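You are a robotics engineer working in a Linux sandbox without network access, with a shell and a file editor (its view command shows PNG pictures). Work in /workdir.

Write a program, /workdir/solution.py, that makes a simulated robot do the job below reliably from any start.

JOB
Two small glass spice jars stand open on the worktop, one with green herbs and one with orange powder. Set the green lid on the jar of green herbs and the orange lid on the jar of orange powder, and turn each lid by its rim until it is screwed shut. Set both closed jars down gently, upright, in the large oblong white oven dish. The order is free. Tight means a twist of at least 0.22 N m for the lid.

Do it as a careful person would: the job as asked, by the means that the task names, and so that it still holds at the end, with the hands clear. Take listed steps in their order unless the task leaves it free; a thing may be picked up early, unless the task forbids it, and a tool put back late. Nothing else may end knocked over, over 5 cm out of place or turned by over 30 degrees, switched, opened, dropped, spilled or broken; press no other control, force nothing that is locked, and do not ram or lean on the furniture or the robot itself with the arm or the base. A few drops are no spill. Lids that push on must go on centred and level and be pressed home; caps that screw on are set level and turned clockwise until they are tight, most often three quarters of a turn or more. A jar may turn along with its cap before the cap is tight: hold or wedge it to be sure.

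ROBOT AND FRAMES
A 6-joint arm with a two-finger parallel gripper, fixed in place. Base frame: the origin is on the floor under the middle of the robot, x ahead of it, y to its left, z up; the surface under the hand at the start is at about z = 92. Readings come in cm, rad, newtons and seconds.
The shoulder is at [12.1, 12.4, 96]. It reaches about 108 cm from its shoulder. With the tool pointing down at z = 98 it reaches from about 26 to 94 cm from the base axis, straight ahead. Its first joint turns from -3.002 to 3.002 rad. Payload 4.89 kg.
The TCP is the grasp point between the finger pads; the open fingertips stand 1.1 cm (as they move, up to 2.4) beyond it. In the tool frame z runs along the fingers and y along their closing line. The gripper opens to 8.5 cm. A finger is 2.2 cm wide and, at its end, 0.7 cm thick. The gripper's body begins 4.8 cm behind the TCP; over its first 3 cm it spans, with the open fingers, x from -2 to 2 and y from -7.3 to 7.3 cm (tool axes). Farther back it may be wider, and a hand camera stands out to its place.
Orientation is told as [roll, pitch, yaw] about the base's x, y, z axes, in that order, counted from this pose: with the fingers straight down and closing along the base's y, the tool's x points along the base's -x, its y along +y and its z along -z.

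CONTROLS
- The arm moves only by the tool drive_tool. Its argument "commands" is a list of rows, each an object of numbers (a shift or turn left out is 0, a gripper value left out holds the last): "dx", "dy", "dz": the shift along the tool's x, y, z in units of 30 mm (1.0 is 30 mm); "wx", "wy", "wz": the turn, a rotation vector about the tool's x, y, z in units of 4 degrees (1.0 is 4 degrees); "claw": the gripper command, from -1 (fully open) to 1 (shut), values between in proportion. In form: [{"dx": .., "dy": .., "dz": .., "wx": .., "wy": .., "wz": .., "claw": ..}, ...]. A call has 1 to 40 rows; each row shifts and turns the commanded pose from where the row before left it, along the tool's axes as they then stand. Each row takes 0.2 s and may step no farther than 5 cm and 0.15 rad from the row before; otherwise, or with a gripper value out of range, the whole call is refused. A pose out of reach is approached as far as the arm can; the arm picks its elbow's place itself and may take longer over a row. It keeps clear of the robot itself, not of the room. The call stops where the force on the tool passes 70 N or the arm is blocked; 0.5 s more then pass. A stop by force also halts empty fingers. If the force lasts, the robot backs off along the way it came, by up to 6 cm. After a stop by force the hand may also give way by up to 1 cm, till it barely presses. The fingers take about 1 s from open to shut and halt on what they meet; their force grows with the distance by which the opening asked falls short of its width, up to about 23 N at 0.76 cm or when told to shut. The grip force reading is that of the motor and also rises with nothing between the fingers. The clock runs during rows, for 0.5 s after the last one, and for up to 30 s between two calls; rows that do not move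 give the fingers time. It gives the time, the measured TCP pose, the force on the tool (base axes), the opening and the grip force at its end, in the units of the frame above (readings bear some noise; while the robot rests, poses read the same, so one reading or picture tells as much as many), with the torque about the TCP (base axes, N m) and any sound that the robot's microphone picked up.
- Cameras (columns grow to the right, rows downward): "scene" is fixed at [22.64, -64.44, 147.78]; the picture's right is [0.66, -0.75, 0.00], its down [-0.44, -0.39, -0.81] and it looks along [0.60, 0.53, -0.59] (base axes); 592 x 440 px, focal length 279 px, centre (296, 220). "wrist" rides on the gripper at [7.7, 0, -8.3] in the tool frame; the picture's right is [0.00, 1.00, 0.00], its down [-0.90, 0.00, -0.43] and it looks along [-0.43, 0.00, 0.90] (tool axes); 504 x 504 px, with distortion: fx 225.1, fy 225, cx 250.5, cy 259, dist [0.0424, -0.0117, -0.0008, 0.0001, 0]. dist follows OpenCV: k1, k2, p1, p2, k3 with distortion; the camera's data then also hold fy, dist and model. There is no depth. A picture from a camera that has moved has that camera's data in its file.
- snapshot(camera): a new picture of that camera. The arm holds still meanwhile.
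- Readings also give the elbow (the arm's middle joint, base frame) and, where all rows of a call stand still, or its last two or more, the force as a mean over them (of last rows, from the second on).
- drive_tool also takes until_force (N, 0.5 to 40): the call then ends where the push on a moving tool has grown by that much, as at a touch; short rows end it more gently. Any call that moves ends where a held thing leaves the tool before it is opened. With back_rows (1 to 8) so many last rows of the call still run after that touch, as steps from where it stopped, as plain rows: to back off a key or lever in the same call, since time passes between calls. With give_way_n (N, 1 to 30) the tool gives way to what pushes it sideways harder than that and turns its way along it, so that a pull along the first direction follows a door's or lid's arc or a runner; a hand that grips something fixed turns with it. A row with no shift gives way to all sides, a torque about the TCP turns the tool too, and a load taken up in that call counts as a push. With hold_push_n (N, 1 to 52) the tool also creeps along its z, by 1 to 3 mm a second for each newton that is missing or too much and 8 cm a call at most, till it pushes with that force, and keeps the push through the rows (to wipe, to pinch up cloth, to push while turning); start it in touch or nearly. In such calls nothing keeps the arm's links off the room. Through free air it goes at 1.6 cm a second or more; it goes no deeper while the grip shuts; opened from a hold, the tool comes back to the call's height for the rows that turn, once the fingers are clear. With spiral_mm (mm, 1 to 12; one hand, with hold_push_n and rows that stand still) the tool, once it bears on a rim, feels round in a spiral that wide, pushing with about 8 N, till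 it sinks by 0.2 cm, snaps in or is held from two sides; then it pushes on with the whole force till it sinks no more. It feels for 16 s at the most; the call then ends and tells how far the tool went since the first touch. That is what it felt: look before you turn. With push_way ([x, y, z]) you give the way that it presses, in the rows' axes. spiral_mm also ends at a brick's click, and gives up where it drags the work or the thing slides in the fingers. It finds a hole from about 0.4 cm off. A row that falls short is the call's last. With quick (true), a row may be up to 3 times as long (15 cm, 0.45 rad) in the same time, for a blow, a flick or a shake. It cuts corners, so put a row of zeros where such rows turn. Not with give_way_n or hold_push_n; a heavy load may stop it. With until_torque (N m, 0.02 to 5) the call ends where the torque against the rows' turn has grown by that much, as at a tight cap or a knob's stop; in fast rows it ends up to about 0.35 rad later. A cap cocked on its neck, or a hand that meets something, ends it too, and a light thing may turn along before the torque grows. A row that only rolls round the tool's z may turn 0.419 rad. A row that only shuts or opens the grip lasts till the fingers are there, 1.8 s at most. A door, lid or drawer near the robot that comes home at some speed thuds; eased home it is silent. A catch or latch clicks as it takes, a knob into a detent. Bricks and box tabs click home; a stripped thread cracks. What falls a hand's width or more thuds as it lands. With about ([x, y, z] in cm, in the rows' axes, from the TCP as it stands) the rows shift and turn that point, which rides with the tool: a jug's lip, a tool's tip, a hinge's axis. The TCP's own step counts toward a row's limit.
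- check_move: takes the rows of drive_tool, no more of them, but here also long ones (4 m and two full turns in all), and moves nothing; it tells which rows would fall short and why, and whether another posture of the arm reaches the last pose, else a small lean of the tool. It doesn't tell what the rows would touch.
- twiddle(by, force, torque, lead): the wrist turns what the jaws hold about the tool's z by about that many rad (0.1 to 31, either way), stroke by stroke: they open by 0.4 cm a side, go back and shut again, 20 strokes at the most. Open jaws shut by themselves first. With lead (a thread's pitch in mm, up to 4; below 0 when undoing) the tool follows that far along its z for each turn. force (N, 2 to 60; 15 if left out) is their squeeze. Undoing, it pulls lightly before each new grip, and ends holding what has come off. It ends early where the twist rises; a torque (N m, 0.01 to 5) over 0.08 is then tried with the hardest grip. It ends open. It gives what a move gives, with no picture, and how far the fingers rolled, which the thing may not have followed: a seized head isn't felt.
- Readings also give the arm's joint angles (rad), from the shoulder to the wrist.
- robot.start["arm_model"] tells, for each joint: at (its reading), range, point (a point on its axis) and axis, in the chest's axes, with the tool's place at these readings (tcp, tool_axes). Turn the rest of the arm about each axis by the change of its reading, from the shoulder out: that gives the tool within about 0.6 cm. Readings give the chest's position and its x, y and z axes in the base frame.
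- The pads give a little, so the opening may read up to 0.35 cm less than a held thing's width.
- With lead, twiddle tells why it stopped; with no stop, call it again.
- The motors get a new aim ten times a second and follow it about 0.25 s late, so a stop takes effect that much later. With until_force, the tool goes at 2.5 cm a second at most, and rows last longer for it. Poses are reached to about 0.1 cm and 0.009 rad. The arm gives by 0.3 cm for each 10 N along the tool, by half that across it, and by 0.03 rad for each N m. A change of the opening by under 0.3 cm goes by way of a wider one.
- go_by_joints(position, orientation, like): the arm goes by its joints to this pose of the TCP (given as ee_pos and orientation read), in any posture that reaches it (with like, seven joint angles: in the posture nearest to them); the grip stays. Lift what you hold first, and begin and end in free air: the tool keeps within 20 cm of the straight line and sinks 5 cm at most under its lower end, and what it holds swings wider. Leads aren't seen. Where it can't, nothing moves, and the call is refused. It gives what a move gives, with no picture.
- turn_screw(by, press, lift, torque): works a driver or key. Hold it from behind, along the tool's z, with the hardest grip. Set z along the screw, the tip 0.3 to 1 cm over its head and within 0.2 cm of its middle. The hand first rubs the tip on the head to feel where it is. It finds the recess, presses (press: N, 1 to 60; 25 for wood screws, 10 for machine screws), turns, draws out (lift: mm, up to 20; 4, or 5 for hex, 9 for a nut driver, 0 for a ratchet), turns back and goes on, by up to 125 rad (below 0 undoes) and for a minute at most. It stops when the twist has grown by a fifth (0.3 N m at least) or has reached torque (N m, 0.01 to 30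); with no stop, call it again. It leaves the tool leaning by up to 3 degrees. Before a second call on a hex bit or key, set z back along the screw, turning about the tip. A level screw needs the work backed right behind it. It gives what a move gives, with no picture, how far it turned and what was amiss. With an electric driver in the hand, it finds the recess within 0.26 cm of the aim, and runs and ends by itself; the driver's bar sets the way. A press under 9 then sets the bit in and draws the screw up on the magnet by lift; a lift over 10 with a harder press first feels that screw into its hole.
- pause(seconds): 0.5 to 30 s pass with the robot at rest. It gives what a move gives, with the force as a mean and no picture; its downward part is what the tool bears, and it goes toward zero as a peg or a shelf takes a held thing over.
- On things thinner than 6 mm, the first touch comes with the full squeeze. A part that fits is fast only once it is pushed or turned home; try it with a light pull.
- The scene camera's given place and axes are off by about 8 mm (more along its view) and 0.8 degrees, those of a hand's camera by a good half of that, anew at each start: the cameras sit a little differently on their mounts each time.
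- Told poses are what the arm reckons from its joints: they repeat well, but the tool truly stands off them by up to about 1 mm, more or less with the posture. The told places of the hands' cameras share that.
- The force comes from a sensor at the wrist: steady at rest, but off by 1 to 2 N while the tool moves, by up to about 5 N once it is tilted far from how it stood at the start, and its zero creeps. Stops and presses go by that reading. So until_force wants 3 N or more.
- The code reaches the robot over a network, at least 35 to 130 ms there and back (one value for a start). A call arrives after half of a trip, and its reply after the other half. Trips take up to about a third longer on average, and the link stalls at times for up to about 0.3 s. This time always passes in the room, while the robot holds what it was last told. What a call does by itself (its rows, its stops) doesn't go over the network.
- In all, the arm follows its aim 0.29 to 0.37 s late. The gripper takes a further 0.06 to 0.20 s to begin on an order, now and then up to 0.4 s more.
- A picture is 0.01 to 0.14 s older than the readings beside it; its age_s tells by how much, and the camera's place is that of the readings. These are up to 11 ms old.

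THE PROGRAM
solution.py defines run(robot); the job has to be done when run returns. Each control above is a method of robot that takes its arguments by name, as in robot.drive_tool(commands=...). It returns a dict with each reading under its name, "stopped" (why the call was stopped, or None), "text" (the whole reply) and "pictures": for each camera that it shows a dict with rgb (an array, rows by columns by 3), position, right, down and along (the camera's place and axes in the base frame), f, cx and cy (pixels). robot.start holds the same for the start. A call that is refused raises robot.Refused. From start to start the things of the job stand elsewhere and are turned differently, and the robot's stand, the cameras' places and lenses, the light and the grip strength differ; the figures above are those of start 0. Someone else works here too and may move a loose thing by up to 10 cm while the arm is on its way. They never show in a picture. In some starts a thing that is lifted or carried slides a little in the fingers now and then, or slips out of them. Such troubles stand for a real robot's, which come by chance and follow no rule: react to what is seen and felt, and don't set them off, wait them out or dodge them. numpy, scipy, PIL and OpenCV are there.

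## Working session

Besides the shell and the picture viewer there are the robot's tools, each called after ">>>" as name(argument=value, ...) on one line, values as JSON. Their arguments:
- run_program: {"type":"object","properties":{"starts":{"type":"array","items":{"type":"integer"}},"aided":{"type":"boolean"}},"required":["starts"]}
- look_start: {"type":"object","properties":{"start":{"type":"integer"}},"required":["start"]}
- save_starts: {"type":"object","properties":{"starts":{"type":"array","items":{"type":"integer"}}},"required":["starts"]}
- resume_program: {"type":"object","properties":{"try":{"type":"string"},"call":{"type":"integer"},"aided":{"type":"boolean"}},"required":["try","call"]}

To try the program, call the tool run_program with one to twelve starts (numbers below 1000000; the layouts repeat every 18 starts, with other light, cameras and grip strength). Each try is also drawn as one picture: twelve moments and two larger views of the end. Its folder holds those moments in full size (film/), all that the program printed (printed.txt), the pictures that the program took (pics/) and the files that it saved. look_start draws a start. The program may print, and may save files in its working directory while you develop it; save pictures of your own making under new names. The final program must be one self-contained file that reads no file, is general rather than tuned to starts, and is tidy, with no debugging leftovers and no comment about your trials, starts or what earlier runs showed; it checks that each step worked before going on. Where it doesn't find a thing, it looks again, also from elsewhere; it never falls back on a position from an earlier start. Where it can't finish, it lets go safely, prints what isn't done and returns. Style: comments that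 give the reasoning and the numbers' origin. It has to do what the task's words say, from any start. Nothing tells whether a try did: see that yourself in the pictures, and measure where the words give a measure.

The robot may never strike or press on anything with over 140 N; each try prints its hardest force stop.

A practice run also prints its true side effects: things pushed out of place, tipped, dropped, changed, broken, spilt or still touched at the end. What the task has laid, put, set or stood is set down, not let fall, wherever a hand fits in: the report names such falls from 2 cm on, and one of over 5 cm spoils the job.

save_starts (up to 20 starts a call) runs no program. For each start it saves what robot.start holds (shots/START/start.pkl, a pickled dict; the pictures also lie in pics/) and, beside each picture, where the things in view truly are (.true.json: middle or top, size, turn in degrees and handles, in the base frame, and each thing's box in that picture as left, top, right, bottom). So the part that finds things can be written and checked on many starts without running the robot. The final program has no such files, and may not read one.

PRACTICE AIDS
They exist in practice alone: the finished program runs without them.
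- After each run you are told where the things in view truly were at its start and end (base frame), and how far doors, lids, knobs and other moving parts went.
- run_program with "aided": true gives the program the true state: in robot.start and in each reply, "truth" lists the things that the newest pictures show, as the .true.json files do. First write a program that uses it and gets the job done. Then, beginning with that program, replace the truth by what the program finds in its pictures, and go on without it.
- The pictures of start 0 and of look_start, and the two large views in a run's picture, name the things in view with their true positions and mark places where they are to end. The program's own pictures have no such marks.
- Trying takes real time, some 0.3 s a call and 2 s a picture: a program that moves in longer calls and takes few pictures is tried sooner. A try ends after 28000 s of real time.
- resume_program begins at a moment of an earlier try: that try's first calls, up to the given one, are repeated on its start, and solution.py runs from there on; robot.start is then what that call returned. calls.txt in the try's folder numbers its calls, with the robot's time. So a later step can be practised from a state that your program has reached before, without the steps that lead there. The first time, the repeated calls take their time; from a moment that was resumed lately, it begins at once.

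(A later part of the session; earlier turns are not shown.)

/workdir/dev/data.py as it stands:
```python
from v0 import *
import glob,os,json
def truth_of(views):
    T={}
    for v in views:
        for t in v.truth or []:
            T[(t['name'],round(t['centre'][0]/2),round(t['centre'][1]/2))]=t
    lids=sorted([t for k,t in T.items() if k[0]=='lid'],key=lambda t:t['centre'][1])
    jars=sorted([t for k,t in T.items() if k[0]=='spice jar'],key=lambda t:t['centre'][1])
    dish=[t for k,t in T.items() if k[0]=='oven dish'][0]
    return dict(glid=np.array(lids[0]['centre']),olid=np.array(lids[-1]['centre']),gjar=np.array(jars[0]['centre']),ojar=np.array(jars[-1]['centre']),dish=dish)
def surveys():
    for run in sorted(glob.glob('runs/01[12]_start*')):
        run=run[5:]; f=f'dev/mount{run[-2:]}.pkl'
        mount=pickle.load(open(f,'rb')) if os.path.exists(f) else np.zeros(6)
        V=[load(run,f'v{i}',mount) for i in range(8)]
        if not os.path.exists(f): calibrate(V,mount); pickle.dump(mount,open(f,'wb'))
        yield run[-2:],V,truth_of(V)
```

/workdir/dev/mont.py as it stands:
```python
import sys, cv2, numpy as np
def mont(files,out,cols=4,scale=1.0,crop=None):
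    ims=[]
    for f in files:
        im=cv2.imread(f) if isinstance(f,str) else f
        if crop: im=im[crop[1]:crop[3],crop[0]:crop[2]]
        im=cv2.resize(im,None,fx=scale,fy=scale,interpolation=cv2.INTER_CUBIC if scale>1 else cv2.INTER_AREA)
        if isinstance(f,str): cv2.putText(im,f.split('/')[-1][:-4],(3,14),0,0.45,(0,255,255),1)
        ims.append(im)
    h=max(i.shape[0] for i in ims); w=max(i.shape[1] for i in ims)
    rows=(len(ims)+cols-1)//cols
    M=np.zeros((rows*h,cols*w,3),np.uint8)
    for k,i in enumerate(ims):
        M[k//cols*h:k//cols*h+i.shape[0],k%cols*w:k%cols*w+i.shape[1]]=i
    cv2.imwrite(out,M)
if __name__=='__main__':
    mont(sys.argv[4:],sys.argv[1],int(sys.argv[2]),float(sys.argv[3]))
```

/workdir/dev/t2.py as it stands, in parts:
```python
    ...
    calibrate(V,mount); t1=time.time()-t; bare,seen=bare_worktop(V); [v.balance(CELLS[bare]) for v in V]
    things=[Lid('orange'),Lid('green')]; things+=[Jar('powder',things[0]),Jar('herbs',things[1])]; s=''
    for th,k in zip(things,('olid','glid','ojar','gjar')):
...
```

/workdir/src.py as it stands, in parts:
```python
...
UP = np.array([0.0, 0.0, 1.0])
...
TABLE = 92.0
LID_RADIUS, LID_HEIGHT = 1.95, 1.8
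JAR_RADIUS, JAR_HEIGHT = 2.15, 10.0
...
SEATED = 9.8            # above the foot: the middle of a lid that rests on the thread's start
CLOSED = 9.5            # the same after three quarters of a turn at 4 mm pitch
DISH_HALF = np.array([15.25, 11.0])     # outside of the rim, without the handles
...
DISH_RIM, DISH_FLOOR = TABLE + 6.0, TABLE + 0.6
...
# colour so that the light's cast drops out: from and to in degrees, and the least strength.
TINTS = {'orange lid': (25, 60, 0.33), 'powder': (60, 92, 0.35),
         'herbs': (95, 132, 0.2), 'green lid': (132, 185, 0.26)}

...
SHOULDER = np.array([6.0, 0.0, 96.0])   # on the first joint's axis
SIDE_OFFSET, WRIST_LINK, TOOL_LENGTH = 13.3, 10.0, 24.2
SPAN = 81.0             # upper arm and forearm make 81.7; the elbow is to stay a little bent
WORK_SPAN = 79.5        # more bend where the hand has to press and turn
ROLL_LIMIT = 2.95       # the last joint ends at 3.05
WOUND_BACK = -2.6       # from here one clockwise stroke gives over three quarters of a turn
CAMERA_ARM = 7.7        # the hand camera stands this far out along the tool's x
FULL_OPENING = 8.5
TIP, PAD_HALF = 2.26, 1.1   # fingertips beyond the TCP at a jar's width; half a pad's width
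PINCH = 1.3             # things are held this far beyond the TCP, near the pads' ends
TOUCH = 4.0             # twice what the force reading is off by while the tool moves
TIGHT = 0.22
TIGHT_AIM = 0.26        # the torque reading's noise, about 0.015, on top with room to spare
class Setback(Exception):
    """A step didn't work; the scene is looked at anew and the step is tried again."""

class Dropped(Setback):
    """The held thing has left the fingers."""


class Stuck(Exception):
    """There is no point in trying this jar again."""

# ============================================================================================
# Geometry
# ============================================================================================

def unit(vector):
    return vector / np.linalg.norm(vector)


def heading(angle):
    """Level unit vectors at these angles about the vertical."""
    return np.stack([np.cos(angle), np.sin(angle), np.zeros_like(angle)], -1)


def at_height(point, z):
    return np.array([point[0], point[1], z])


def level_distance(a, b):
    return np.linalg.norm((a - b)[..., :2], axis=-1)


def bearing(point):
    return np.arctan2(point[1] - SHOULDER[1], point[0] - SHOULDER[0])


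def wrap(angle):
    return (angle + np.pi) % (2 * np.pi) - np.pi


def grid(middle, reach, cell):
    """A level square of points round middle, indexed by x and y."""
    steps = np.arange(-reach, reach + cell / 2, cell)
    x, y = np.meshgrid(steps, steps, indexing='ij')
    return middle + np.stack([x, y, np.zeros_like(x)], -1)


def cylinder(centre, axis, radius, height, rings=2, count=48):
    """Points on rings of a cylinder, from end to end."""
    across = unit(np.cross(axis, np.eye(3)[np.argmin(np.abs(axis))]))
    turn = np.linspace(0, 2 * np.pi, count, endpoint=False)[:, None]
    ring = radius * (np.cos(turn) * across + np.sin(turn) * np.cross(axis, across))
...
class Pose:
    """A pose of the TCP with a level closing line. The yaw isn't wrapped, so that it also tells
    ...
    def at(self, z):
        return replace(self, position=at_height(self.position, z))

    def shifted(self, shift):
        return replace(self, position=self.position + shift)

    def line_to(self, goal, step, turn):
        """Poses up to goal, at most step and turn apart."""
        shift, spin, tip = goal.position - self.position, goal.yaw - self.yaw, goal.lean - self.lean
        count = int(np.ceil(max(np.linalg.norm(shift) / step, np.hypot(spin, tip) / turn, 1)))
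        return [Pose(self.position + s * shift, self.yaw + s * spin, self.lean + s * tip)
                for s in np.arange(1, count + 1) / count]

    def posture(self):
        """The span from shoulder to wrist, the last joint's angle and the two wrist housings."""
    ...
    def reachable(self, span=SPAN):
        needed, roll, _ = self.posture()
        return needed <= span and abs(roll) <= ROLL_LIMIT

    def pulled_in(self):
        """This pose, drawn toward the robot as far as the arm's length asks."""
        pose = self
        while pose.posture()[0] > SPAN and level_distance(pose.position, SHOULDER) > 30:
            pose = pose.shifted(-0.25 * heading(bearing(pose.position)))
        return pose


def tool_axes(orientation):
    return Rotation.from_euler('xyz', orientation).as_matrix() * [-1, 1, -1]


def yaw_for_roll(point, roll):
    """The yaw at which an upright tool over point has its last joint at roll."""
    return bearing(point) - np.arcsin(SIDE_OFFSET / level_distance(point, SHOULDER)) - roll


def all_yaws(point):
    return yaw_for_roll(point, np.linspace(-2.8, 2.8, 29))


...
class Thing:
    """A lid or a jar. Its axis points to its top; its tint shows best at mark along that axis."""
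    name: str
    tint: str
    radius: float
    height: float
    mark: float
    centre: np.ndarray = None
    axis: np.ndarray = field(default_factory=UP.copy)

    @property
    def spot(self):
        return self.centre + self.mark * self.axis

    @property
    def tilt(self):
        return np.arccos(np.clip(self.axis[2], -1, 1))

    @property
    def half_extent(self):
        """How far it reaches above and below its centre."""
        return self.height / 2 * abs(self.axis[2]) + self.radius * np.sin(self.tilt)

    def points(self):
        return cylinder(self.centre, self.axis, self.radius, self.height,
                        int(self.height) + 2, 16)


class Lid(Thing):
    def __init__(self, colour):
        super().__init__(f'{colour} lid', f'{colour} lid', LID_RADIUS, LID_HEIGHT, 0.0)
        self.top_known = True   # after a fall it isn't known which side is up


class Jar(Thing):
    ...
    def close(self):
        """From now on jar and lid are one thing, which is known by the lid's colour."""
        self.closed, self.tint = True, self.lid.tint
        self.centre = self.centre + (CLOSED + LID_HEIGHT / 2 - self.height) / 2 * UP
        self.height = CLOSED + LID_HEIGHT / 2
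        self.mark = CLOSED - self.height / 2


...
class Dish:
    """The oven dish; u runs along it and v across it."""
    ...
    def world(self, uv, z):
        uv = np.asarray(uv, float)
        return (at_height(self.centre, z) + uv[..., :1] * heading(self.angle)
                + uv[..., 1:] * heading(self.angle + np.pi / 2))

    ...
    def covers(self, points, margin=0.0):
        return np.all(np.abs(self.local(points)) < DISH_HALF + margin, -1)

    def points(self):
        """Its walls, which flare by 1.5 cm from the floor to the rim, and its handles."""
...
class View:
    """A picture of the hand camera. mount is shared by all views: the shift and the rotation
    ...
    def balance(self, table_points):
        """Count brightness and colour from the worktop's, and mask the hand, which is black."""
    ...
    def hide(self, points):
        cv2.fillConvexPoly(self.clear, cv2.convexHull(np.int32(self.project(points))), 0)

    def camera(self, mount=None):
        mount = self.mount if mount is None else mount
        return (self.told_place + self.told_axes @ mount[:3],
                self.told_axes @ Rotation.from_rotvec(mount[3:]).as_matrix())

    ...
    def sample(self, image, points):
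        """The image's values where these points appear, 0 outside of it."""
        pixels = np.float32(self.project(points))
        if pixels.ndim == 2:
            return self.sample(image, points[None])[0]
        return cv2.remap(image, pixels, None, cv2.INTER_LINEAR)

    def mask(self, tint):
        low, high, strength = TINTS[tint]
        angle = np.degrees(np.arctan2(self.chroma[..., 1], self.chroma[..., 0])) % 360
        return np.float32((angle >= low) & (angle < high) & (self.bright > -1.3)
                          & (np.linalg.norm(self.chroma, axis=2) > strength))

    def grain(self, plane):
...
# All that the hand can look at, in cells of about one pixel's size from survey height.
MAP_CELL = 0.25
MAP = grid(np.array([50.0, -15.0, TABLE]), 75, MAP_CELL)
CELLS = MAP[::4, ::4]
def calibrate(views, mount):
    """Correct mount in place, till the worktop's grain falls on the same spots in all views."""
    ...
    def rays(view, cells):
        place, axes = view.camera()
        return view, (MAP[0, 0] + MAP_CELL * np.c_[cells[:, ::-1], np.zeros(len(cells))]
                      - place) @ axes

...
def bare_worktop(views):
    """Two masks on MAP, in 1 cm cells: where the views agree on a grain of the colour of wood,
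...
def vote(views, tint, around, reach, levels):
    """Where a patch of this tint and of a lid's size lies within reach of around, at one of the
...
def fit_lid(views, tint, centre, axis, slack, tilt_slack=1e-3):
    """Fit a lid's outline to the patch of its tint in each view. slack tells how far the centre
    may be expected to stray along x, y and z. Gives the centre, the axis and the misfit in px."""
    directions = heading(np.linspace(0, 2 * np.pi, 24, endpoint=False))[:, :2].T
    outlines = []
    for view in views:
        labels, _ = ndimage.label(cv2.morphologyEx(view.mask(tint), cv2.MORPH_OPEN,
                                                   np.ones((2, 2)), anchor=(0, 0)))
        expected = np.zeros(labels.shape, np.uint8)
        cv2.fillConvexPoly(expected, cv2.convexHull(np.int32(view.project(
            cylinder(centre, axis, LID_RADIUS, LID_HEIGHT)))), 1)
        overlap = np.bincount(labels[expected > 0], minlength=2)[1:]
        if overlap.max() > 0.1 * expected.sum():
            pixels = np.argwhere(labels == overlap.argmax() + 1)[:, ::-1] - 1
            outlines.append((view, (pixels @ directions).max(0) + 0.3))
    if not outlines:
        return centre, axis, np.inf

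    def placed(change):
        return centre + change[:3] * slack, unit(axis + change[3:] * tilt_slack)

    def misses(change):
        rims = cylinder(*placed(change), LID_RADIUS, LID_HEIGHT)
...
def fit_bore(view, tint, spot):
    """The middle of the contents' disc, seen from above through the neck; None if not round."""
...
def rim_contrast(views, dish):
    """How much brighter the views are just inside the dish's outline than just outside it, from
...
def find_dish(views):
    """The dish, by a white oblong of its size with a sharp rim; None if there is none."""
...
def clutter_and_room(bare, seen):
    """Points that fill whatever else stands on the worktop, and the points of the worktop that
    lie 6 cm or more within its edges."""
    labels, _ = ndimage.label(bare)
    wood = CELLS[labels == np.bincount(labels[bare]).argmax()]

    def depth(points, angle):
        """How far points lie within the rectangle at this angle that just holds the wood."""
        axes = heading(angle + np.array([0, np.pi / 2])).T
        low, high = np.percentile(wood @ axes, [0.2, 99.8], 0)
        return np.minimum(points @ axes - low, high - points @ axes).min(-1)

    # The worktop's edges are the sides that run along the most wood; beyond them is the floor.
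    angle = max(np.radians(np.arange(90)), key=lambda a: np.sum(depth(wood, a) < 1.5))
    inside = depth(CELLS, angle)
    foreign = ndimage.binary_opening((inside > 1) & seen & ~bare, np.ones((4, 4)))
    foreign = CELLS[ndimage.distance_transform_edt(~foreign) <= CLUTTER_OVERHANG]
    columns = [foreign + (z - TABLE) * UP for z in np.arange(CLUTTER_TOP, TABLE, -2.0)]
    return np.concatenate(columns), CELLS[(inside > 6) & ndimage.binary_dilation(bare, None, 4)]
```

View /workdir/dev/o.png

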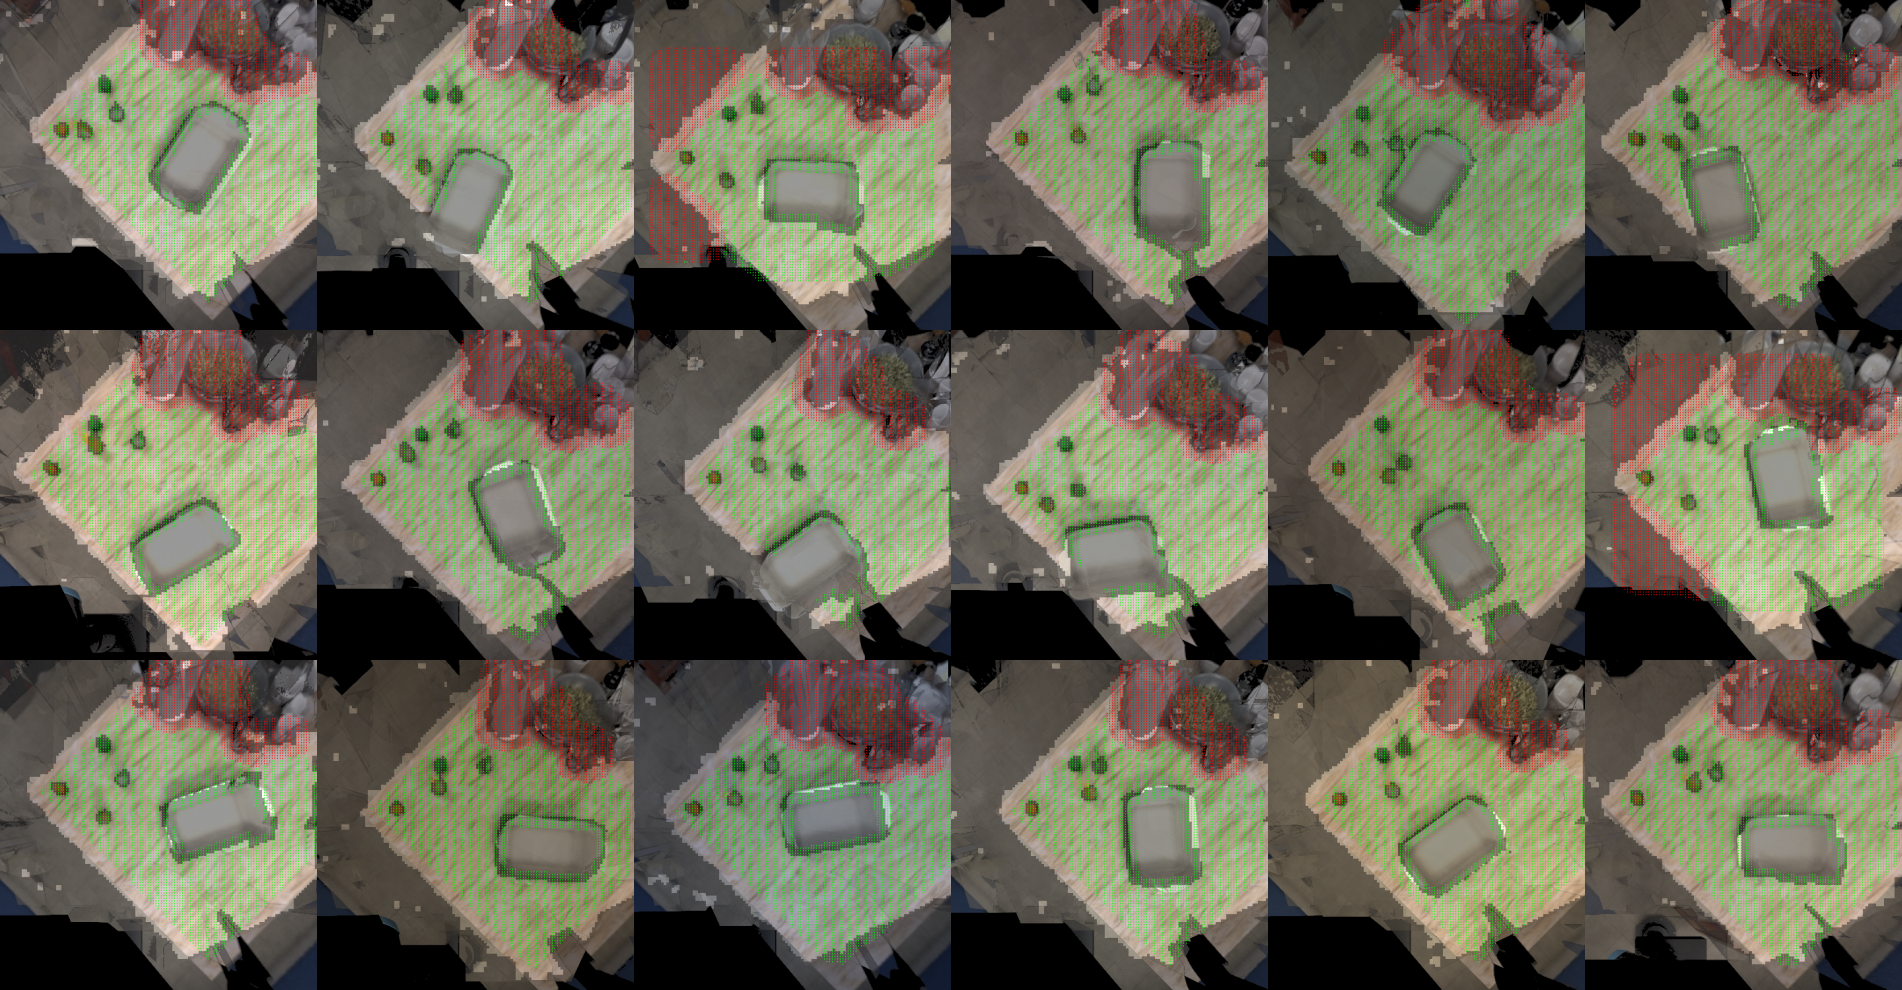

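```bash
cd /workdir; python3 - <<'EOF'
s=open('src.py').read()
s=s.replace('''    labels, _ = ndimage.label(bare)
    wood = CELLS[labels == np.bincount(labels[bare]).argmax()]
''','''    # A round part of the map is used, lest its border be taken for an edge of the worktop.
    labels, _ = ndimage.label(bare & (level_distance(CELLS, MAP_MIDDLE) < MAP_REACH))
    wood = CELLS[labels == np.bincount(labels[labels > 0]).argmax()]
''').replace("depth(wood, a) < 1.5","depth(wood, a) < 2.5")
s=s.replace('''MAP_CELL = 0.25
MAP = grid(np.array([50.0, -15.0, TABLE]), 75, MAP_CELL)''','''MAP_MIDDLE, MAP_REACH, MAP_CELL = np.array([50.0, -15.0, TABLE]), 75, 0.25
MAP = grid(MAP_MIDDLE, MAP_REACH, MAP_CELL)''')
s=s.replace('''        return np.float32((angle >= low) & (angle < high) & (self.bright > -1.3)
                          & (np.linalg.norm(self.chroma, axis=2) > strength))
''','''        mask = ((angle >= low) & (angle < high) & (self.bright > -1.3)
                & (np.linalg.norm(self.chroma, axis=2) > strength))
        return np.float32(ndimage.binary_fill_holes(mask))     # glare may bleach a lid's top
''')
s=s.replace('''        labels, _ = ndimage.label(cv2.morphologyEx(view.mask(tint), cv2.MORPH_OPEN,
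                                                   np.ones((2, 2)), anchor=(0, 0)))
''','''        labels, _ = ndimage.label(ndimage.binary_opening(view.mask(tint), np.ones((2, 2))))
''').replace("[:, ::-1] - 1\n","[:, ::-1]\n")
s+='''

# ============================================================================================
# Moving
# ============================================================================================

@dataclass(eq=False)
class Grasp:
    """How a thing sits in the fingers: its centre in the tool's axes, and its pitch about the
    closing line less the tool's lean."""
    thing: Thing
    offset: np.ndarray
    tilt: float

    def centre(self, pose):
        return pose.position + pose.axes @ self.offset

    def axis(self, pose):
        pitch = pose.lean + self.tilt
        return np.sin(pitch) * heading(pose.yaw) + np.cos(pitch) * UP

    def pose(self, centre, yaw, pitch=0.0):
        """The tool's pose that brings the thing to this centre and pitch."""
        pose = Pose(centre, yaw, wrap(pitch - self.tilt))
        return pose.shifted(-pose.axes @ self.offset)


class Arm:
    def __init__(self, robot):
        self.robot, self.reading, self.grasp = robot, robot.start, None

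    @property
    def pose(self):
        _, lean, yaw = self.reading['orientation']
        yaw += 2 * np.pi * round((self.reading['joint angles'][0] - self.roll - yaw) / (2 * np.pi))
        return Pose(np.array(self.reading['ee_pos'], float), yaw, lean)

    @property
    def roll(self):
        return self.reading['joint angles'][-1]

    @property
    def opening(self):
        return self.reading['opening']

    def drive(self, rows, **options):
        """Run rows; True if the force or torque that was asked for ended them."""
        try:
            self.reading = self.robot.drive_tool(commands=rows, **options)
        except self.robot.Refused as refusal:
            raise Setback(f'a move was refused: {refusal}') from refusal
        if self.grasp:
            thing = self.grasp.thing
            thing.centre, thing.axis = self.grasp.centre(self.pose), self.grasp.axis(self.pose)
            if self.opening < thing.radius or 'left the tool' in (self.reading['stopped'] or ''):
                self.grasp, thing.fallen = None, True
                raise Setback(f'the {thing.name} slipped out of the fingers')
        if self.reading['stopped'] and not {'until_force', 'until_torque'} & set(options):
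            raise Setback(f"the arm was stopped: {self.reading['stopped']}")
        return bool(self.reading['stopped'])

    def move(self, goal, step=None, **options):
        """Go straight to goal, by step a row: 20 cm/s with empty fingers, else 12."""
        while True:
            path = self.pose.line_to(goal, step or (2.5 if self.grasp else 4.0), 0.12)
            position, axes = self.pose.position, tool_axes(self.reading['orientation'])
            rows = []
            for pose in path[:40]:
                shift = axes.T @ (pose.position - position) / 3
                turn = np.degrees(Rotation.from_matrix(axes.T @ pose.axes).as_rotvec()) / 4
                rows.append(dict(zip(('dx', 'dy', 'dz', 'wx', 'wy', 'wz'),
                                     np.r_[shift, turn].tolist())))
                position, axes = pose.position, pose.axes
            stopped = self.drive(rows, **options)
            if stopped or len(path) <= 40:
                return stopped

    def feel(self, goal):
        """Creep toward goal; True on a touch. At 0.75 cm/s the arm's lag adds some 7 N."""
        return self.move(goal, 0.15, until_force=TOUCH)

    def approach(self, goal):
        """Go to goal through what should be free air, and back off if it isn't."""
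        start = self.pose
        if self.move(goal, 0.5, until_force=1.5 * TOUCH):
            self.move(start)
            raise Setback('something was in the way')

    def open(self, width):
        self.grasp = None
        if abs(self.opening - width) > 0.2:
            self.drive([{'claw': 1 - 2 * width / FULL_OPENING}])

    def grip(self, radius):
        """Shut the fingers on something round. The pads give by up to 0.35 cm."""
        self.drive([{'claw': 1.0}])
        if not -0.45 < self.opening - 2 * radius < 0.3:
            raise Setback(f'the fingers closed to {self.opening:.1f} cm, not {2 * radius:.1f}')

    def balls(self, pose, opening):
        """Centres and radii of balls round the wrist, the hand, its camera and what it holds.
        The first two are the pads' ends."""
        half = opening / 2
        local = [(0, side * y, z, r) for y, z, r in (
            (half + 0.3, PINCH, 1.1), (half + 0.7, -0.8, 1.4), (half + 1.7, -3.2, 1.7),
            (5.4, -6.3, 2.0)) for side in (-1, 1)]
        local += [(0, 0, -8, 3.8), (0, 0, -13, 4), (0, 0, -19, 4.5), (0, 0, -TOOL_LENGTH, 6),
                  (-4.8, 0, -11, 2.3)] + [(CAMERA_ARM, y, -9, 2) for y in (-2, 2)]
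        local = np.array(local)
        centres = [pose.position + local[:, :3] @ pose.axes.T, pose.posture()[2]]
        radii = [local[:, 3], [6.5, 6.5]]
        if self.grasp:
            thing = self.grasp.thing
            centres.append(cylinder(self.grasp.centre(pose), self.grasp.axis(pose),
                                    thing.radius, thing.height, 4, 8))
            radii.append(np.zeros(32))
        return np.concatenate(centres), np.concatenate(radii)


# ============================================================================================
# The job
# ============================================================================================

# Survey stations as distance and bearing from the shoulder, and yaw less bearing. The camera's
# wide side lies along the arm; looking both ways across it shows the mount's error twice over.
SURVEY = [(64, 0.15, -1.4), (68, -0.2, -1.4), (64, -0.6, -1.4), (66, -0.45, 0.0),
          (64, -0.95, 1.4), (68, -0.6, 1.4), (64, -0.25, 1.4)]
WIDER_SURVEY = [(62, 0.3, 1.4), (55, 0.7, 0.7), (42, 0.0, 0.0), (42, -0.8, 0.0),
                (58, -1.4, -0.7), (62, -1.0, -1.4)]
SURVEY_HEIGHT = TABLE + 32
SEARCH_HEIGHT = TABLE + 26
CLOSE_HEIGHT = TABLE + 15.2     # the fingertips, or a held lid, just clear all that stands about
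MARGIN = 2.0                    # round the moving hand; it also covers a slide in the fingers
SPARE = 2.4                     # the fingers open by this much more than a thing is wide
MAX_LEAN = np.radians(50)       # beyond this the hand's camera or its body meets the worktop

# A lid drops over the neck within about 0.1 cm; these shifts cover 0.4 cm round the first try.
HOPS = [np.zeros(3)] + [radius * heading(angle) for radius, count in ((0.15, 6), (0.3, 10))
                        for angle in np.linspace(0, 2 * np.pi, count, endpoint=False)]


class Job:
    def __init__(self, robot):
        self.robot, self.arm = robot, Arm(robot)
        self.mount = np.zeros(6)
        self.camera_offset = np.array([CAMERA_ARM, 0.0, 0.0])
        self.jars = [Jar('orange powder', Lid('orange')), Jar('green herbs', Lid('green'))]
        self.dish = None
        self.clutter = self.room = np.empty((0, 3))

    @property
    def loose(self):
        """The things that have been found and stand or lie about."""
        things = self.jars + [jar.lid for jar in self.jars if not jar.closed]
        held = self.arm.grasp and self.arm.grasp.thing
        return [thing for thing in things if thing.centre is not None and thing is not held]

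    def ground(self, point):
        return DISH_FLOOR if self.dish and self.dish.covers(point) else TABLE

    # ---- Finding the way -------------------------------------------------------------------

    def obstacles(self, without=()):
        parts = [thing for thing in self.loose + [self.dish] if thing and thing not in without]
        return cKDTree(np.concatenate([self.clutter] + [part.points() for part in parts]))

    def gap(self, pose, obstacles, opening=None):
        """The least distance between the hand at pose and anything else. The pads and what they
        hold are meant to go down to the worktop, so their distance from that doesn't count."""
        centres, radii = self.arm.balls(pose, opening or self.arm.opening)
        over_table = (centres[:, 2] - radii - TABLE)[2:][radii[2:] > 0]
        return min(np.min(obstacles.query(centres)[0] - radii), over_table.min() + 1)

    def travel(self, goal):
        """Up, across and down to goal, no higher than needed: what slips then falls least."""
        start, obstacles = self.arm.pose, self.obstacles()
        lowest = max(start.position[2], goal.position[2])
        for z in lowest + np.arange(25):
            first, last = start.at(z).pulled_in(), goal.at(z).pulled_in()
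            gaps = np.array([self.gap(pose, obstacles)
                             for pose in [first] + first.line_to(last, 1.0, 0.15)])
            # Out of a tight place, and into one, it is enough that the gap widens steadily.
            ramp = 0.1 * np.arange(len(gaps))
            if np.all(gaps >= np.minimum(np.minimum(gaps[0] + ramp, gaps[-1] + ramp[::-1]), MARGIN)):
                break
        if z > start.position[2] + 0.3:
            self.arm.move(first)
        self.arm.move(last)
        if goal.position[2] >= CLOSE_HEIGHT - 0.1 and z > goal.position[2] + 0.3:
            self.arm.move(goal)
        elif np.linalg.norm(goal.position - last.position) > 0.3:
            self.arm.approach(goal)

    def rise(self, z):
        pose = self.arm.pose
        if pose.position[2] < z:
            self.arm.move(pose.at(z).pulled_in())

    def free_spots(self, near, farthest=72):
        """Places with room for the open hand all round, the nearest first. They lie where the
        arm reaches with ease and off the line on which the dish would be loaded."""
        spots = self.room[::3]
        away = level_distance(spots, SHOULDER)
        spots = spots[(away > 45) & (away < farthest) & ~self.dish.covers(spots)]
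        room = cKDTree(self.obstacles().data[:, :2]).query(spots[:, :2])[0]
        # Each cm that is missing from 9 cm of room counts like 10 cm more of the way.
        return spots[np.argsort(level_distance(spots, near) + 10 * np.maximum(9 - room, 0))[:12]]

    # ---- Looking ---------------------------------------------------------------------------

    def snapshot(self):
        view = View(self.robot.snapshot(camera='wrist')['pictures']['wrist'], self.mount)
        bare = self.room if self.dish is None else self.room[~self.dish.covers(self.room, 4)]
        view.balance(bare)
        pose = self.arm.pose
        self.camera_offset = pose.axes.T @ (view.camera()[0] - pose.position)
        return view

    def look(self):
        """A new view, with all that has been moved since the last one put right."""
        view = self.snapshot()
        if self.arm.grasp:
            self.gauge(view)
            view.hide(self.arm.grasp.thing.points())
        for thing in self.loose:
            patch = grid(thing.spot, 1.0, 0.5)
            if (view.sample(view.clear, grid(thing.spot, 3, 1)).min() > 0.99
                    and view.sample(view.mask(thing.tint), patch).mean() < 0.1):
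                spot = vote([view], thing.tint, thing.spot, 14, [thing.spot[2]])
                if spot is not None:
                    thing.centre = thing.centre + spot - thing.spot
        contrast, count = rim_contrast([view], self.dish)
        if count > 25 and contrast < 0.45:
            self.dish = find_dish([view]) or self.dish
        return view

    def gauge(self, view):
        """Measure how a held lid, or the lid of a held jar, sits in the fingers."""
        grasp, pose = self.arm.grasp, self.arm.pose
        thing = grasp.thing
        if isinstance(thing, Jar) and not thing.closed:
            return
        spot, _, misfit = fit_lid([view], thing.tint, thing.spot, thing.axis, [0.3, 0.3, 0.001])
        if misfit > 1.2 or level_distance(spot, thing.spot) > 0.3:
            # One view can't tell a shift from a slide by itself; a big one has to be a slide.
            spot, _, misfit = fit_lid([view], thing.tint, thing.spot, thing.axis, [0.02, 0.02, 1])
        if misfit < 3:
            grasp.offset = grasp.offset + pose.axes.T @ (spot - thing.spot)
            thing.centre = grasp.centre(pose)

    def visit(self, stations):
        """Views from these survey stations."""
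        views = []
        for distance, angle, twist in stations:
            place = at_height(SHOULDER + distance * heading(angle), SURVEY_HEIGHT)
            self.travel(Pose(place, angle + twist))
            views.append(self.snapshot())
        return views

    def survey(self):
        """Correct the camera's mount, find all the things and map what else stands about."""
        self.arm.open(FULL_OPENING)
        views = self.visit(SURVEY)
        calibrate(views, self.mount)
        things = self.jars + [jar.lid for jar in self.jars]
        for more in ([], WIDER_SURVEY):
            views += self.visit(more)
            bare, _ = bare_worktop(views)
            for view in views:
                view.balance(CELLS[bare])
            self.dish = self.dish or find_dish(views)
            for thing in things:
                level = TABLE + thing.height / 2
                spot = vote(views, thing.tint, MAP_MIDDLE, MAP_REACH, [level + thing.mark])
                if spot is not None:
                    thing.centre = at_height(spot, level)
            if self.dish and len(self.loose) == len(things):
                break
        if self.dish is None:
            raise Stuck('the oven dish was not found')
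        for view, part in itertools.product(views, self.loose + [self.dish]):
            view.hide(part.points())
        self.clutter, self.room = clutter_and_room(*bare_worktop(views))

    def look_round(self, point):
        """Three views of a place from well above. Rolling the wrist alone moves the camera by
        13 cm, enough to tell heights."""
        views, rolls = [], [-2.1, 0.0, 2.1]
        for roll in rolls if self.arm.roll < 0 else rolls[::-1]:
            self.travel(Pose(at_height(point, SEARCH_HEIGHT), yaw_for_roll(point, roll)).pulled_in())
            views.append(self.snapshot())
            if self.arm.grasp:
                views[-1].hide(self.arm.grasp.thing.points())
        return views

    def search(self, thing):
        """Find a thing that isn't where it was, and how it stands or lies: first near its last
        place, then all over the worktop."""
        if thing.centre is not None and self.locate(self.look_round(thing.centre), thing):
            return
        views = self.visit(SURVEY + WIDER_SURVEY)
        spot = vote(views, thing.tint, MAP_MIDDLE, MAP_REACH, TABLE + np.arange(1, 11, 1.5))
        if spot is not None:
            thing.centre = spot
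        if spot is None or not self.locate(self.look_round(spot), thing):
            raise Stuck(f'the {thing.name} was not found')

    def locate(self, views, thing):
        """Take a thing's place, height and axis from several views; False if they don't show it."""
        levels = TABLE + np.arange(0.8, 12, 0.8)
        spot = vote(views, thing.tint, thing.centre, 24, levels)
        if spot is None:
            return False
        axis = UP
        if isinstance(thing, Lid):
            guesses = [UP, *heading(np.radians([0, 45, 90, 135]))]
            spot, axis, _ = min((fit_lid(views, thing.tint, spot, guess, 1.0, 0.3)
                                 for guess in guesses), key=lambda fit: fit[2])
            axis = UP if abs(axis[2]) > 0.7 else unit(at_height(axis, 0))
            thing.top_known &= not thing.fallen
        elif thing.closed:
            spot, _, _ = fit_lid(views, thing.tint, spot, UP, 1.0, 0.5)
            rise = (spot[2] - self.ground(spot) - JAR_RADIUS) / (CLOSED - JAR_RADIUS)
            if rise < 0.85:
                body = vote(views, thing.contents, spot, 9, levels)
                if body is None:
                    return False
                rise = rise if rise > 0.15 else 0.0     # its top may rest on the dish's rim
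                axis = unit(at_height(spot - body, 0)) * np.sqrt(1 - rise ** 2) + rise * UP
                spot, _, _ = fit_lid(views, thing.tint, spot, axis, 1.0)
        elif spot[2] - self.ground(spot) < 4:
            raise Stuck(f'the open {thing.name} has fallen over')
        thing.axis, thing.fallen = axis, False
        thing.centre = spot - thing.mark * axis
        resting = self.ground(thing.centre) + thing.half_extent
        if thing.centre[2] < resting + (1.0 if isinstance(thing, Lid) else 3.0):
            thing.centre = at_height(thing.centre, resting)
        return True

    def vantage(self, point, yaw):
        """A pose, with about this yaw, that has the camera straight above point."""
        poses = [Pose(at_height(point, CLOSE_HEIGHT), y) for y in [yaw, *all_yaws(point)]]
        poses = [pose.shifted(-at_height(pose.axes @ self.camera_offset, 0)) for pose in poses]
        return min((pose for pose in poses if pose.reachable(np.inf)), key=lambda pose:
                   abs(pose.yaw - yaw) + 5 * max(pose.posture()[0] - SPAN, 0)).pulled_in()

    def pinpoint(self, view, thing):
        """Where one view shows the thing's spot, and whether its outline could be fitted."""
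        spot = vote([view], thing.tint, thing.spot, 13, [thing.spot[2]])
        if spot is None:
            return None, False
        if isinstance(thing, Jar) and not thing.closed:
            bore = fit_bore(view, thing.tint, spot)
            return (spot, False) if bore is None else (bore, True)
        fitted, _, misfit = fit_lid([view], thing.tint, spot, thing.axis, [1, 1, 0.001])
        return (fitted, True) if misfit < 1.5 else (spot, False)

    def find(self, thing, yaw):
        """Measure a thing's place from straight above, where its height doesn't matter."""
        for _ in range(5):
            aim = thing.spot
            self.travel(self.vantage(aim, yaw))
            spot, fitted = self.pinpoint(self.look(), thing)
            if spot is None:
                self.search(thing)
                continue
            thing.centre = thing.centre + spot - thing.spot
            if level_distance(spot, aim) < (1.0 if fitted else 0.35):
                return
        raise Setback(f'the {thing.name} could not be made out')

    # ---- Picking and putting ---------------------------------------------------------------

    def grasp_pose(self, thing, yaw, lean):
        """The pads' lowest corner stays 0.2 cm above what the thing rests on. A jar is held over
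        its middle, low enough for a slide to be harmless."""
        drop = (TIP - PINCH) * np.cos(lean) + PAD_HALF * abs(np.sin(lean)) + 0.2
        # A lid on its edge is held where the pads will clear the worktop once it lies flat.
        along = 0.6 if isinstance(thing, Jar) else drop - LID_HEIGHT / 2
        pinch = thing.centre + along * thing.axis
        pinch[2] = max(pinch[2], thing.centre[2] - thing.half_extent + drop)
        pose = Pose(pinch, yaw, lean)
        return pose.shifted(-PINCH * pose.axes[:, 2])

    @staticmethod
    def above(pose, thing):
        """pose, raised till the fingertips are 1.2 cm over the thing."""
        lowest = TIP * np.cos(pose.lean) + PAD_HALF * abs(np.sin(pose.lean))
        return pose.at(thing.centre[2] + thing.half_extent + lowest + 1.2)

    def plan_grasp(self, thing):
        """The roomiest grasp in reach. An upright thing is taken from straight above where that
        can be done. Any other is taken with a lean that leaves room to lean as far the other
        way, which turns it by a quarter."""
        yaws = all_yaws(thing.centre)
        if np.sin(thing.tilt) > 0.2:     # the closing line has to cross its axis
            along = np.arctan2(thing.axis[1], thing.axis[0]) + np.pi * np.arange(-2, 3)
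            yaws = along[(along > yaws.min() - 0.5) & (along < yaws.max() + 0.5)]
        obstacles, options = self.obstacles([thing]), []
        for yaw in yaws:
            pitch = np.arctan2(thing.axis @ heading(yaw), thing.axis[2])
            wanted = np.array([pitch / 2] if abs(pitch) < 2 else [-np.pi / 4, np.pi / 4])
            for lean in [*wanted, *np.radians([0, -15, 15, -30, 30])]:
                pose = self.grasp_pose(thing, yaw, lean)
                if pose.reachable() and self.above(pose, thing).reachable():
                    gap = self.gap(pose, obstacles, 2 * thing.radius + SPARE)
                    miss = np.min(np.abs(wanted - lean))
                    options.append((-min(gap, 2.5) + 3 * max(0.3 - gap, 0) + 2 * (miss > 0.01)
                                    + miss + 0.08 * abs(yaw - self.arm.pose.yaw), pose))
        if not options:
            raise Stuck(f'the {thing.name} is out of reach')
        return min(options, key=lambda option: option[0])[1]

    def pick(self, thing):
        self.arm.open(2 * thing.radius + SPARE)
        for _ in range(3):
            self.find(thing, self.plan_grasp(thing).yaw)
            pose, found = self.plan_grasp(thing), thing.spot
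            self.travel(self.above(pose, thing))
            # A last look: it may have been moved meanwhile. Seen askew, the contents of an open
            # jar seem up to 2 cm off.
            spot, fitted = self.pinpoint(self.look(), thing)
            if spot is not None and level_distance(spot, found) < (0.7 if fitted else 2.2):
                break
        else:
            raise Setback(f'the {thing.name} does not stay where it was seen')
        self.arm.approach(pose)
        self.arm.grip(thing.radius)
        held = self.arm.pose
        pitch = np.arctan2(thing.axis @ heading(pose.yaw), thing.axis[2])
        offset = held.axes.T @ (thing.centre - held.position) * [1, 0, 1]   # the pads centre it
        self.arm.grasp = Grasp(thing, offset, wrap(pitch - pose.lean))
        self.arm.move(pose.shifted(MARGIN * UP), 1.0)

    def plan_put(self, spots):
        """A pose that rests the held thing on one of the spots, the earlier the better, and as
        near to upright as the tool's lean allows."""
        grasp, obstacles, options = self.arm.grasp, self.obstacles(), []
        pitch = next(p for p in (0, np.pi / 2, -np.pi / 2, np.pi)
                     if abs(wrap(p - grasp.tilt)) <= MAX_LEAN)
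        thing = grasp.thing
        level = thing.radius if abs(np.sin(pitch)) > 0.5 else thing.height / 2
        for rank, spot in enumerate(spots):
            for yaw in all_yaws(spot):
                pose = grasp.pose(at_height(spot, self.ground(spot) + level), yaw, pitch)
                if pose.reachable() and pose.at(CLOSE_HEIGHT).reachable():
                    gap = self.gap(pose, obstacles, 2 * thing.radius + SPARE)
                    options.append((-min(gap, 2.5) + 3 * max(0.3 - gap, 0) + 0.1 * rank
                                    + 0.2 * abs(yaw - self.arm.pose.yaw), pose))
        if not options:
            raise Setback(f'there is no place in reach for the {thing.name}')
        return min(options, key=lambda option: option[0])[1]

    def put(self, spots):
        """Set the held thing down by touch on one of the spots, and take the hand off it."""
        thing, pose = self.arm.grasp.thing, self.plan_put(spots)
        self.travel(pose.shifted(MARGIN * UP))
        # A second touch at the same height shows that the first was no jolt of the sensor.
        touches = [np.inf]
        while len(touches) < 5 and (len(touches) < 3 or touches[-2] - touches[-1] > 0.15):
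            if not self.arm.feel(pose.shifted(-1.0 * UP)):
                raise Setback(f'the {thing.name} found nothing to stand on')
            touches.append(self.arm.pose.position[2])
        self.arm.open(2 * thing.radius + SPARE)
        thing.axis = unit(np.round(thing.axis, 6) * ([0, 0, 1] if abs(thing.axis[2]) > 0.7 else [1, 1, 0]))
        thing.centre = at_height(thing.centre, self.ground(thing.centre) + thing.half_extent)
        self.arm.move(self.above(replace(pose, position=self.arm.pose.position), thing), 1.5)

    def fetch(self, thing):
        """Bring a thing to a free place well within reach."""
        self.pick(thing)
        self.put(self.free_spots(thing.centre, 72 if thing.tilt < 0.3 else 64))

    def feel_for_top(self, lid):
        """Tell which side of a flat lid is up: shut fingers sink into one that lies open."""
        self.find(lid, self.arm.pose.yaw)
        pose = self.plan_grasp(lid)
        pose = pose.shifted(at_height(lid.centre - pose.position - TIP * pose.axes[:, 2], 0))
        self.arm.open(0.0)
        self.travel(self.above(pose, lid))
        covered = self.arm.feel(self.above(pose, lid).shifted(-(1.2 + LID_HEIGHT / 2) * UP))
        self.arm.move(self.above(pose, lid))
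        lid.axis, lid.top_known = UP if covered else -UP, True

    def set_upright(self, thing):
        """Turn a thing that has fallen back on its foot, a quarter turn at a time."""
        for _ in range(6):
            if thing.fallen or thing.centre is None:
                self.search(thing)
            if isinstance(thing, Lid) and not thing.top_known and np.sin(thing.tilt) < 0.3:
                self.feel_for_top(thing)
            if thing.tilt < 0.3:
                return
            self.fetch(thing)
        raise Setback(f'the {thing.name} could not be set upright')

    # ---- Closing a jar ---------------------------------------------------------------------

    def lid_pose(self, point, level, roll):
        """The upright hand round a lid whose middle is level above the worktop, with the
        fingertips 0.3 cm short of its lower edge and so well clear of the jar's shoulder."""
        z = self.ground(point) + level - LID_HEIGHT / 2 + 0.3 + TIP
        return Pose(at_height(point, z), yaw_for_roll(point, roll))

    def workable(self, point, jar):
        """Whether the hand can press and turn all round over a jar that stands at point."""
        obstacles = self.obstacles([jar, jar.lid])
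        poses = [self.lid_pose(point, CLOSED, roll) for roll in np.arange(-1.6, 1.6, 0.4)]
        return poses[0].reachable(WORK_SPAN) and all(
            self.gap(pose, obstacles, 2 * LID_RADIUS + 1.6) > 0.5 for pose in poses)

    def seat(self, jar):
        """Set the held lid on the jar. On the glass rim it stops 1.1 cm higher than on the
        thread; it is then lifted and tried a little to the side, since pushing it across
        would tip the jar."""
        for tries in (HOPS[:7], HOPS, HOPS):
            yaw = yaw_for_roll(jar.centre, WOUND_BACK)
            self.find(jar, yaw)
            if not self.workable(jar.centre, jar):
                raise Setback(f'the {jar.name} has been moved to where it cannot be closed')
            seated = at_height(jar.centre, self.ground(jar.centre) + SEATED)
            self.travel(self.arm.grasp.pose(seated + 3.0 * UP, yaw))
            for hop in tries:
                over = self.arm.grasp.pose(seated + hop + 1.7 * UP, yaw)
                self.arm.move(over, 0.5)
                touched = self.arm.feel(over.shifted(-2.4 * UP))
                high = jar.lid.centre[2] - seated[2]
                if touched and high < 0.5:
                    return
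                self.arm.move(over.shifted(0.3 * UP), 0.5)
                if not touched or high > 1.6:
                    break
            self.rise(CLOSE_HEIGHT)
        raise Setback(f'the {jar.lid.name} does not go on')

    def press_and_turn(self, push, torque, degrees, rows, creep=np.zeros(3)):
        """Push on the gripped lid and turn it clockwise, by degrees a row, till the torque has
        grown by this much; True if it has. creep shifts the hand with each row."""
        self.arm.drive([{}] * 4, hold_push_n=push)
        axes, turn = self.arm.pose.axes, Rotation.from_rotvec([0, 0, np.radians(degrees)])
        commands = []
        for _ in range(rows):
            dx, dy, _ = axes.T @ creep / 3
            commands.append({'dx': float(dx), 'dy': float(dy), 'wz': degrees / 4})
            axes = axes @ turn.as_matrix()
        return self.arm.drive(commands, hold_push_n=push, until_torque=torque)

    def regrip(self, pose):
        """Take the lid anew at pose. The push is eased first, lest the jar be flicked away."""
        self.arm.move(self.arm.pose.shifted(0.05 * UP), 0.1)
        self.arm.open(2 * LID_RADIUS + 1.6)
        self.arm.move(pose)
        self.arm.grip(LID_RADIUS)

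    def run_down(self, jar):
        """Turn the seated lid till it bites. A push of 20 N holds the jar against 0.13 N m."""
        jar.centre = at_height(jar.lid.centre, jar.centre[2])
        level, turned, sunk = jar.lid.centre[2] - self.ground(jar.centre), 0.0, 0.0
        for _ in range(3):
            self.regrip(self.lid_pose(jar.centre, level - sunk, WOUND_BACK))
            height, roll = self.arm.pose.position[2], self.arm.roll
            rows = int(np.degrees(ROLL_LIMIT - roll) / 14)
            bites = self.press_and_turn(20, 0.1, 14, rows)
            turned += self.arm.roll - roll
            sunk += height - self.arm.pose.position[2]
            # A stop within half a turn is a jolt or a cocked lid; a fresh grip tells which.
            if bites and (turned > np.pi or jar.lid.threaded):
                jar.close()
                return
            jar.lid.threaded = True
        raise Stuck(f'the {jar.lid.name} turns but does not bite')

    def twist(self, torque, creep=np.zeros(3)):
        """One slow stroke on the gripped lid; True if it took this torque.

        The jar holds about 0.0068 N m for each N of push. The pads slide down the lid at 1.3
        times the grip force, less when they also twist, and would then rest on the glass."""
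        height = self.arm.pose.position[2]
        push = min(1.2 * self.arm.reading['finger_force'], 48)
        took = self.press_and_turn(push, torque, 3, 10, creep)
        return took and height - self.arm.pose.position[2] < 0.7

    def brace_spots(self, jar):
        """Places beside the dish's long sides, each with the direction toward the dish. Near the
        middle of a side the dish resists most and doesn't turn."""
        options = []
        for u, side in itertools.product((0, -2, 2, -4, 4, -7, 7), (-1, 1)):
            spot = self.dish.world([u, side * (DISH_HALF[1] + JAR_RADIUS + 1.5)], TABLE)
            if level_distance(self.room, spot).min() < 1.5 and self.workable(spot, jar):
                inward = -side * heading(self.dish.angle + np.pi / 2)
                room = self.obstacles([jar, self.dish]).query(spot + UP)[0]
                options.append((abs(u) + 0.1 * level_distance(spot, jar.centre)
                                + 5 * max(6 - room, 0), spot, inward))
        return [option[1:] for option in sorted(options, key=lambda option: option[0])]

    def brace(self, jar):
        """Tighten with the jar pressed against the outside of the dish's rim. The dish slides at
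        about 7 N, and the friction of that much adds some 0.05 N m to what holds the jar."""
        options = self.brace_spots(jar)
        if not options:
            return
        spot, inward = options[0]
        self.pick(jar)
        self.put([spot])
        # The closing line points at the dish, so that the pads keep the jar from tipping.
        yaws = np.arctan2(inward[1], inward[0]) + np.pi / 2 + np.pi * np.arange(-3, 3) + 0.25
        yaw = min(yaws, key=lambda y: abs(y - yaw_for_roll(spot, -0.5)))
        self.find(jar, yaw)
        pose = replace(self.lid_pose(jar.centre, CLOSED, 0), yaw=yaw)
        self.arm.open(2 * LID_RADIUS + SPARE)
        self.travel(self.above(pose, jar))
        self.arm.approach(pose)
        self.arm.grip(LID_RADIUS)
        self.arm.move(pose.shifted(0.3 * UP), 0.3)
        if not self.arm.feel(pose.shifted(0.3 * UP + 3 * inward)):
            self.arm.feel(self.arm.pose.shifted(-1.0 * UP))
            raise Setback('the dish is not where it was seen')
        self.arm.feel(replace(pose, position=self.arm.pose.position - 1.0 * UP))
        start = self.arm.pose.position
        for torque in (TIGHT_AIM, TIGHT):
            jar.tight = self.twist(torque, 0.05 * inward)
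            if jar.tight:
                break
            self.regrip(replace(pose, position=at_height(self.arm.pose.position, pose.position[2])))
        jar.centre = at_height(self.arm.pose.position, jar.centre[2])
        self.dish.centre = self.dish.centre + inward * max((jar.centre - start) @ inward - 0.2, 0)

    def let_go_of_lid(self, jar):
        self.arm.move(self.arm.pose.shifted(0.05 * UP), 0.1)
        self.arm.open(2 * LID_RADIUS + SPARE)
        self.rise(self.above(self.arm.pose, jar).position[2])

    def cap(self, jar):
        """Bring lid and jar together and screw the lid down as far as the worktop holds the jar."""
        self.set_upright(jar)
        self.set_upright(jar.lid)
        if not self.workable(jar.centre, jar):
            self.fetch(jar)
        self.pick(jar.lid)
        if abs(self.arm.grasp.tilt) > 0.1:      # it was only within reach of a leaning hand
            self.put(self.free_spots(jar.lid.centre))
            self.pick(jar.lid)
        self.seat(jar)
        self.run_down(jar)
        jar.tightened = jar.tight = self.twist(TIGHT_AIM)
        self.let_go_of_lid(jar)

    # ---- Into the dish ---------------------------------------------------------------------

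    def stowed(self, jar):
        return (jar.closed and not jar.fallen and jar.tilt < 0.3
                and self.dish.covers(jar.centre, -JAR_RADIUS))

    def dish_spots(self):
        """Places on the dish's floor, well off its walls; 10 cm apart leaves room for the hand."""
        places = [(5, 0), (-5, 0), (8, 0), (-8, 0), (0, 0)] + list(
            itertools.product((-8, -4, 0, 4, 8), (-3.5, 3.5)))
        return self.dish.world(places, DISH_FLOOR)

    def stow(self, jar):
        self.pick(jar)
        for _ in range(3):
            pose, dish = self.plan_put(self.dish_spots()), self.dish
            self.travel(pose.shifted((DISH_RIM - DISH_FLOOR + MARGIN + 0.5) * UP).pulled_in())
            if rim_contrast([self.look()], self.dish)[0] < 0.45:
                self.dish = find_dish(self.look_round(self.dish.centre)) or self.dish
            if self.dish is dish:
                break
        self.put(self.dish_spots())

    # ---- All together ----------------------------------------------------------------------

    def free_hand(self):
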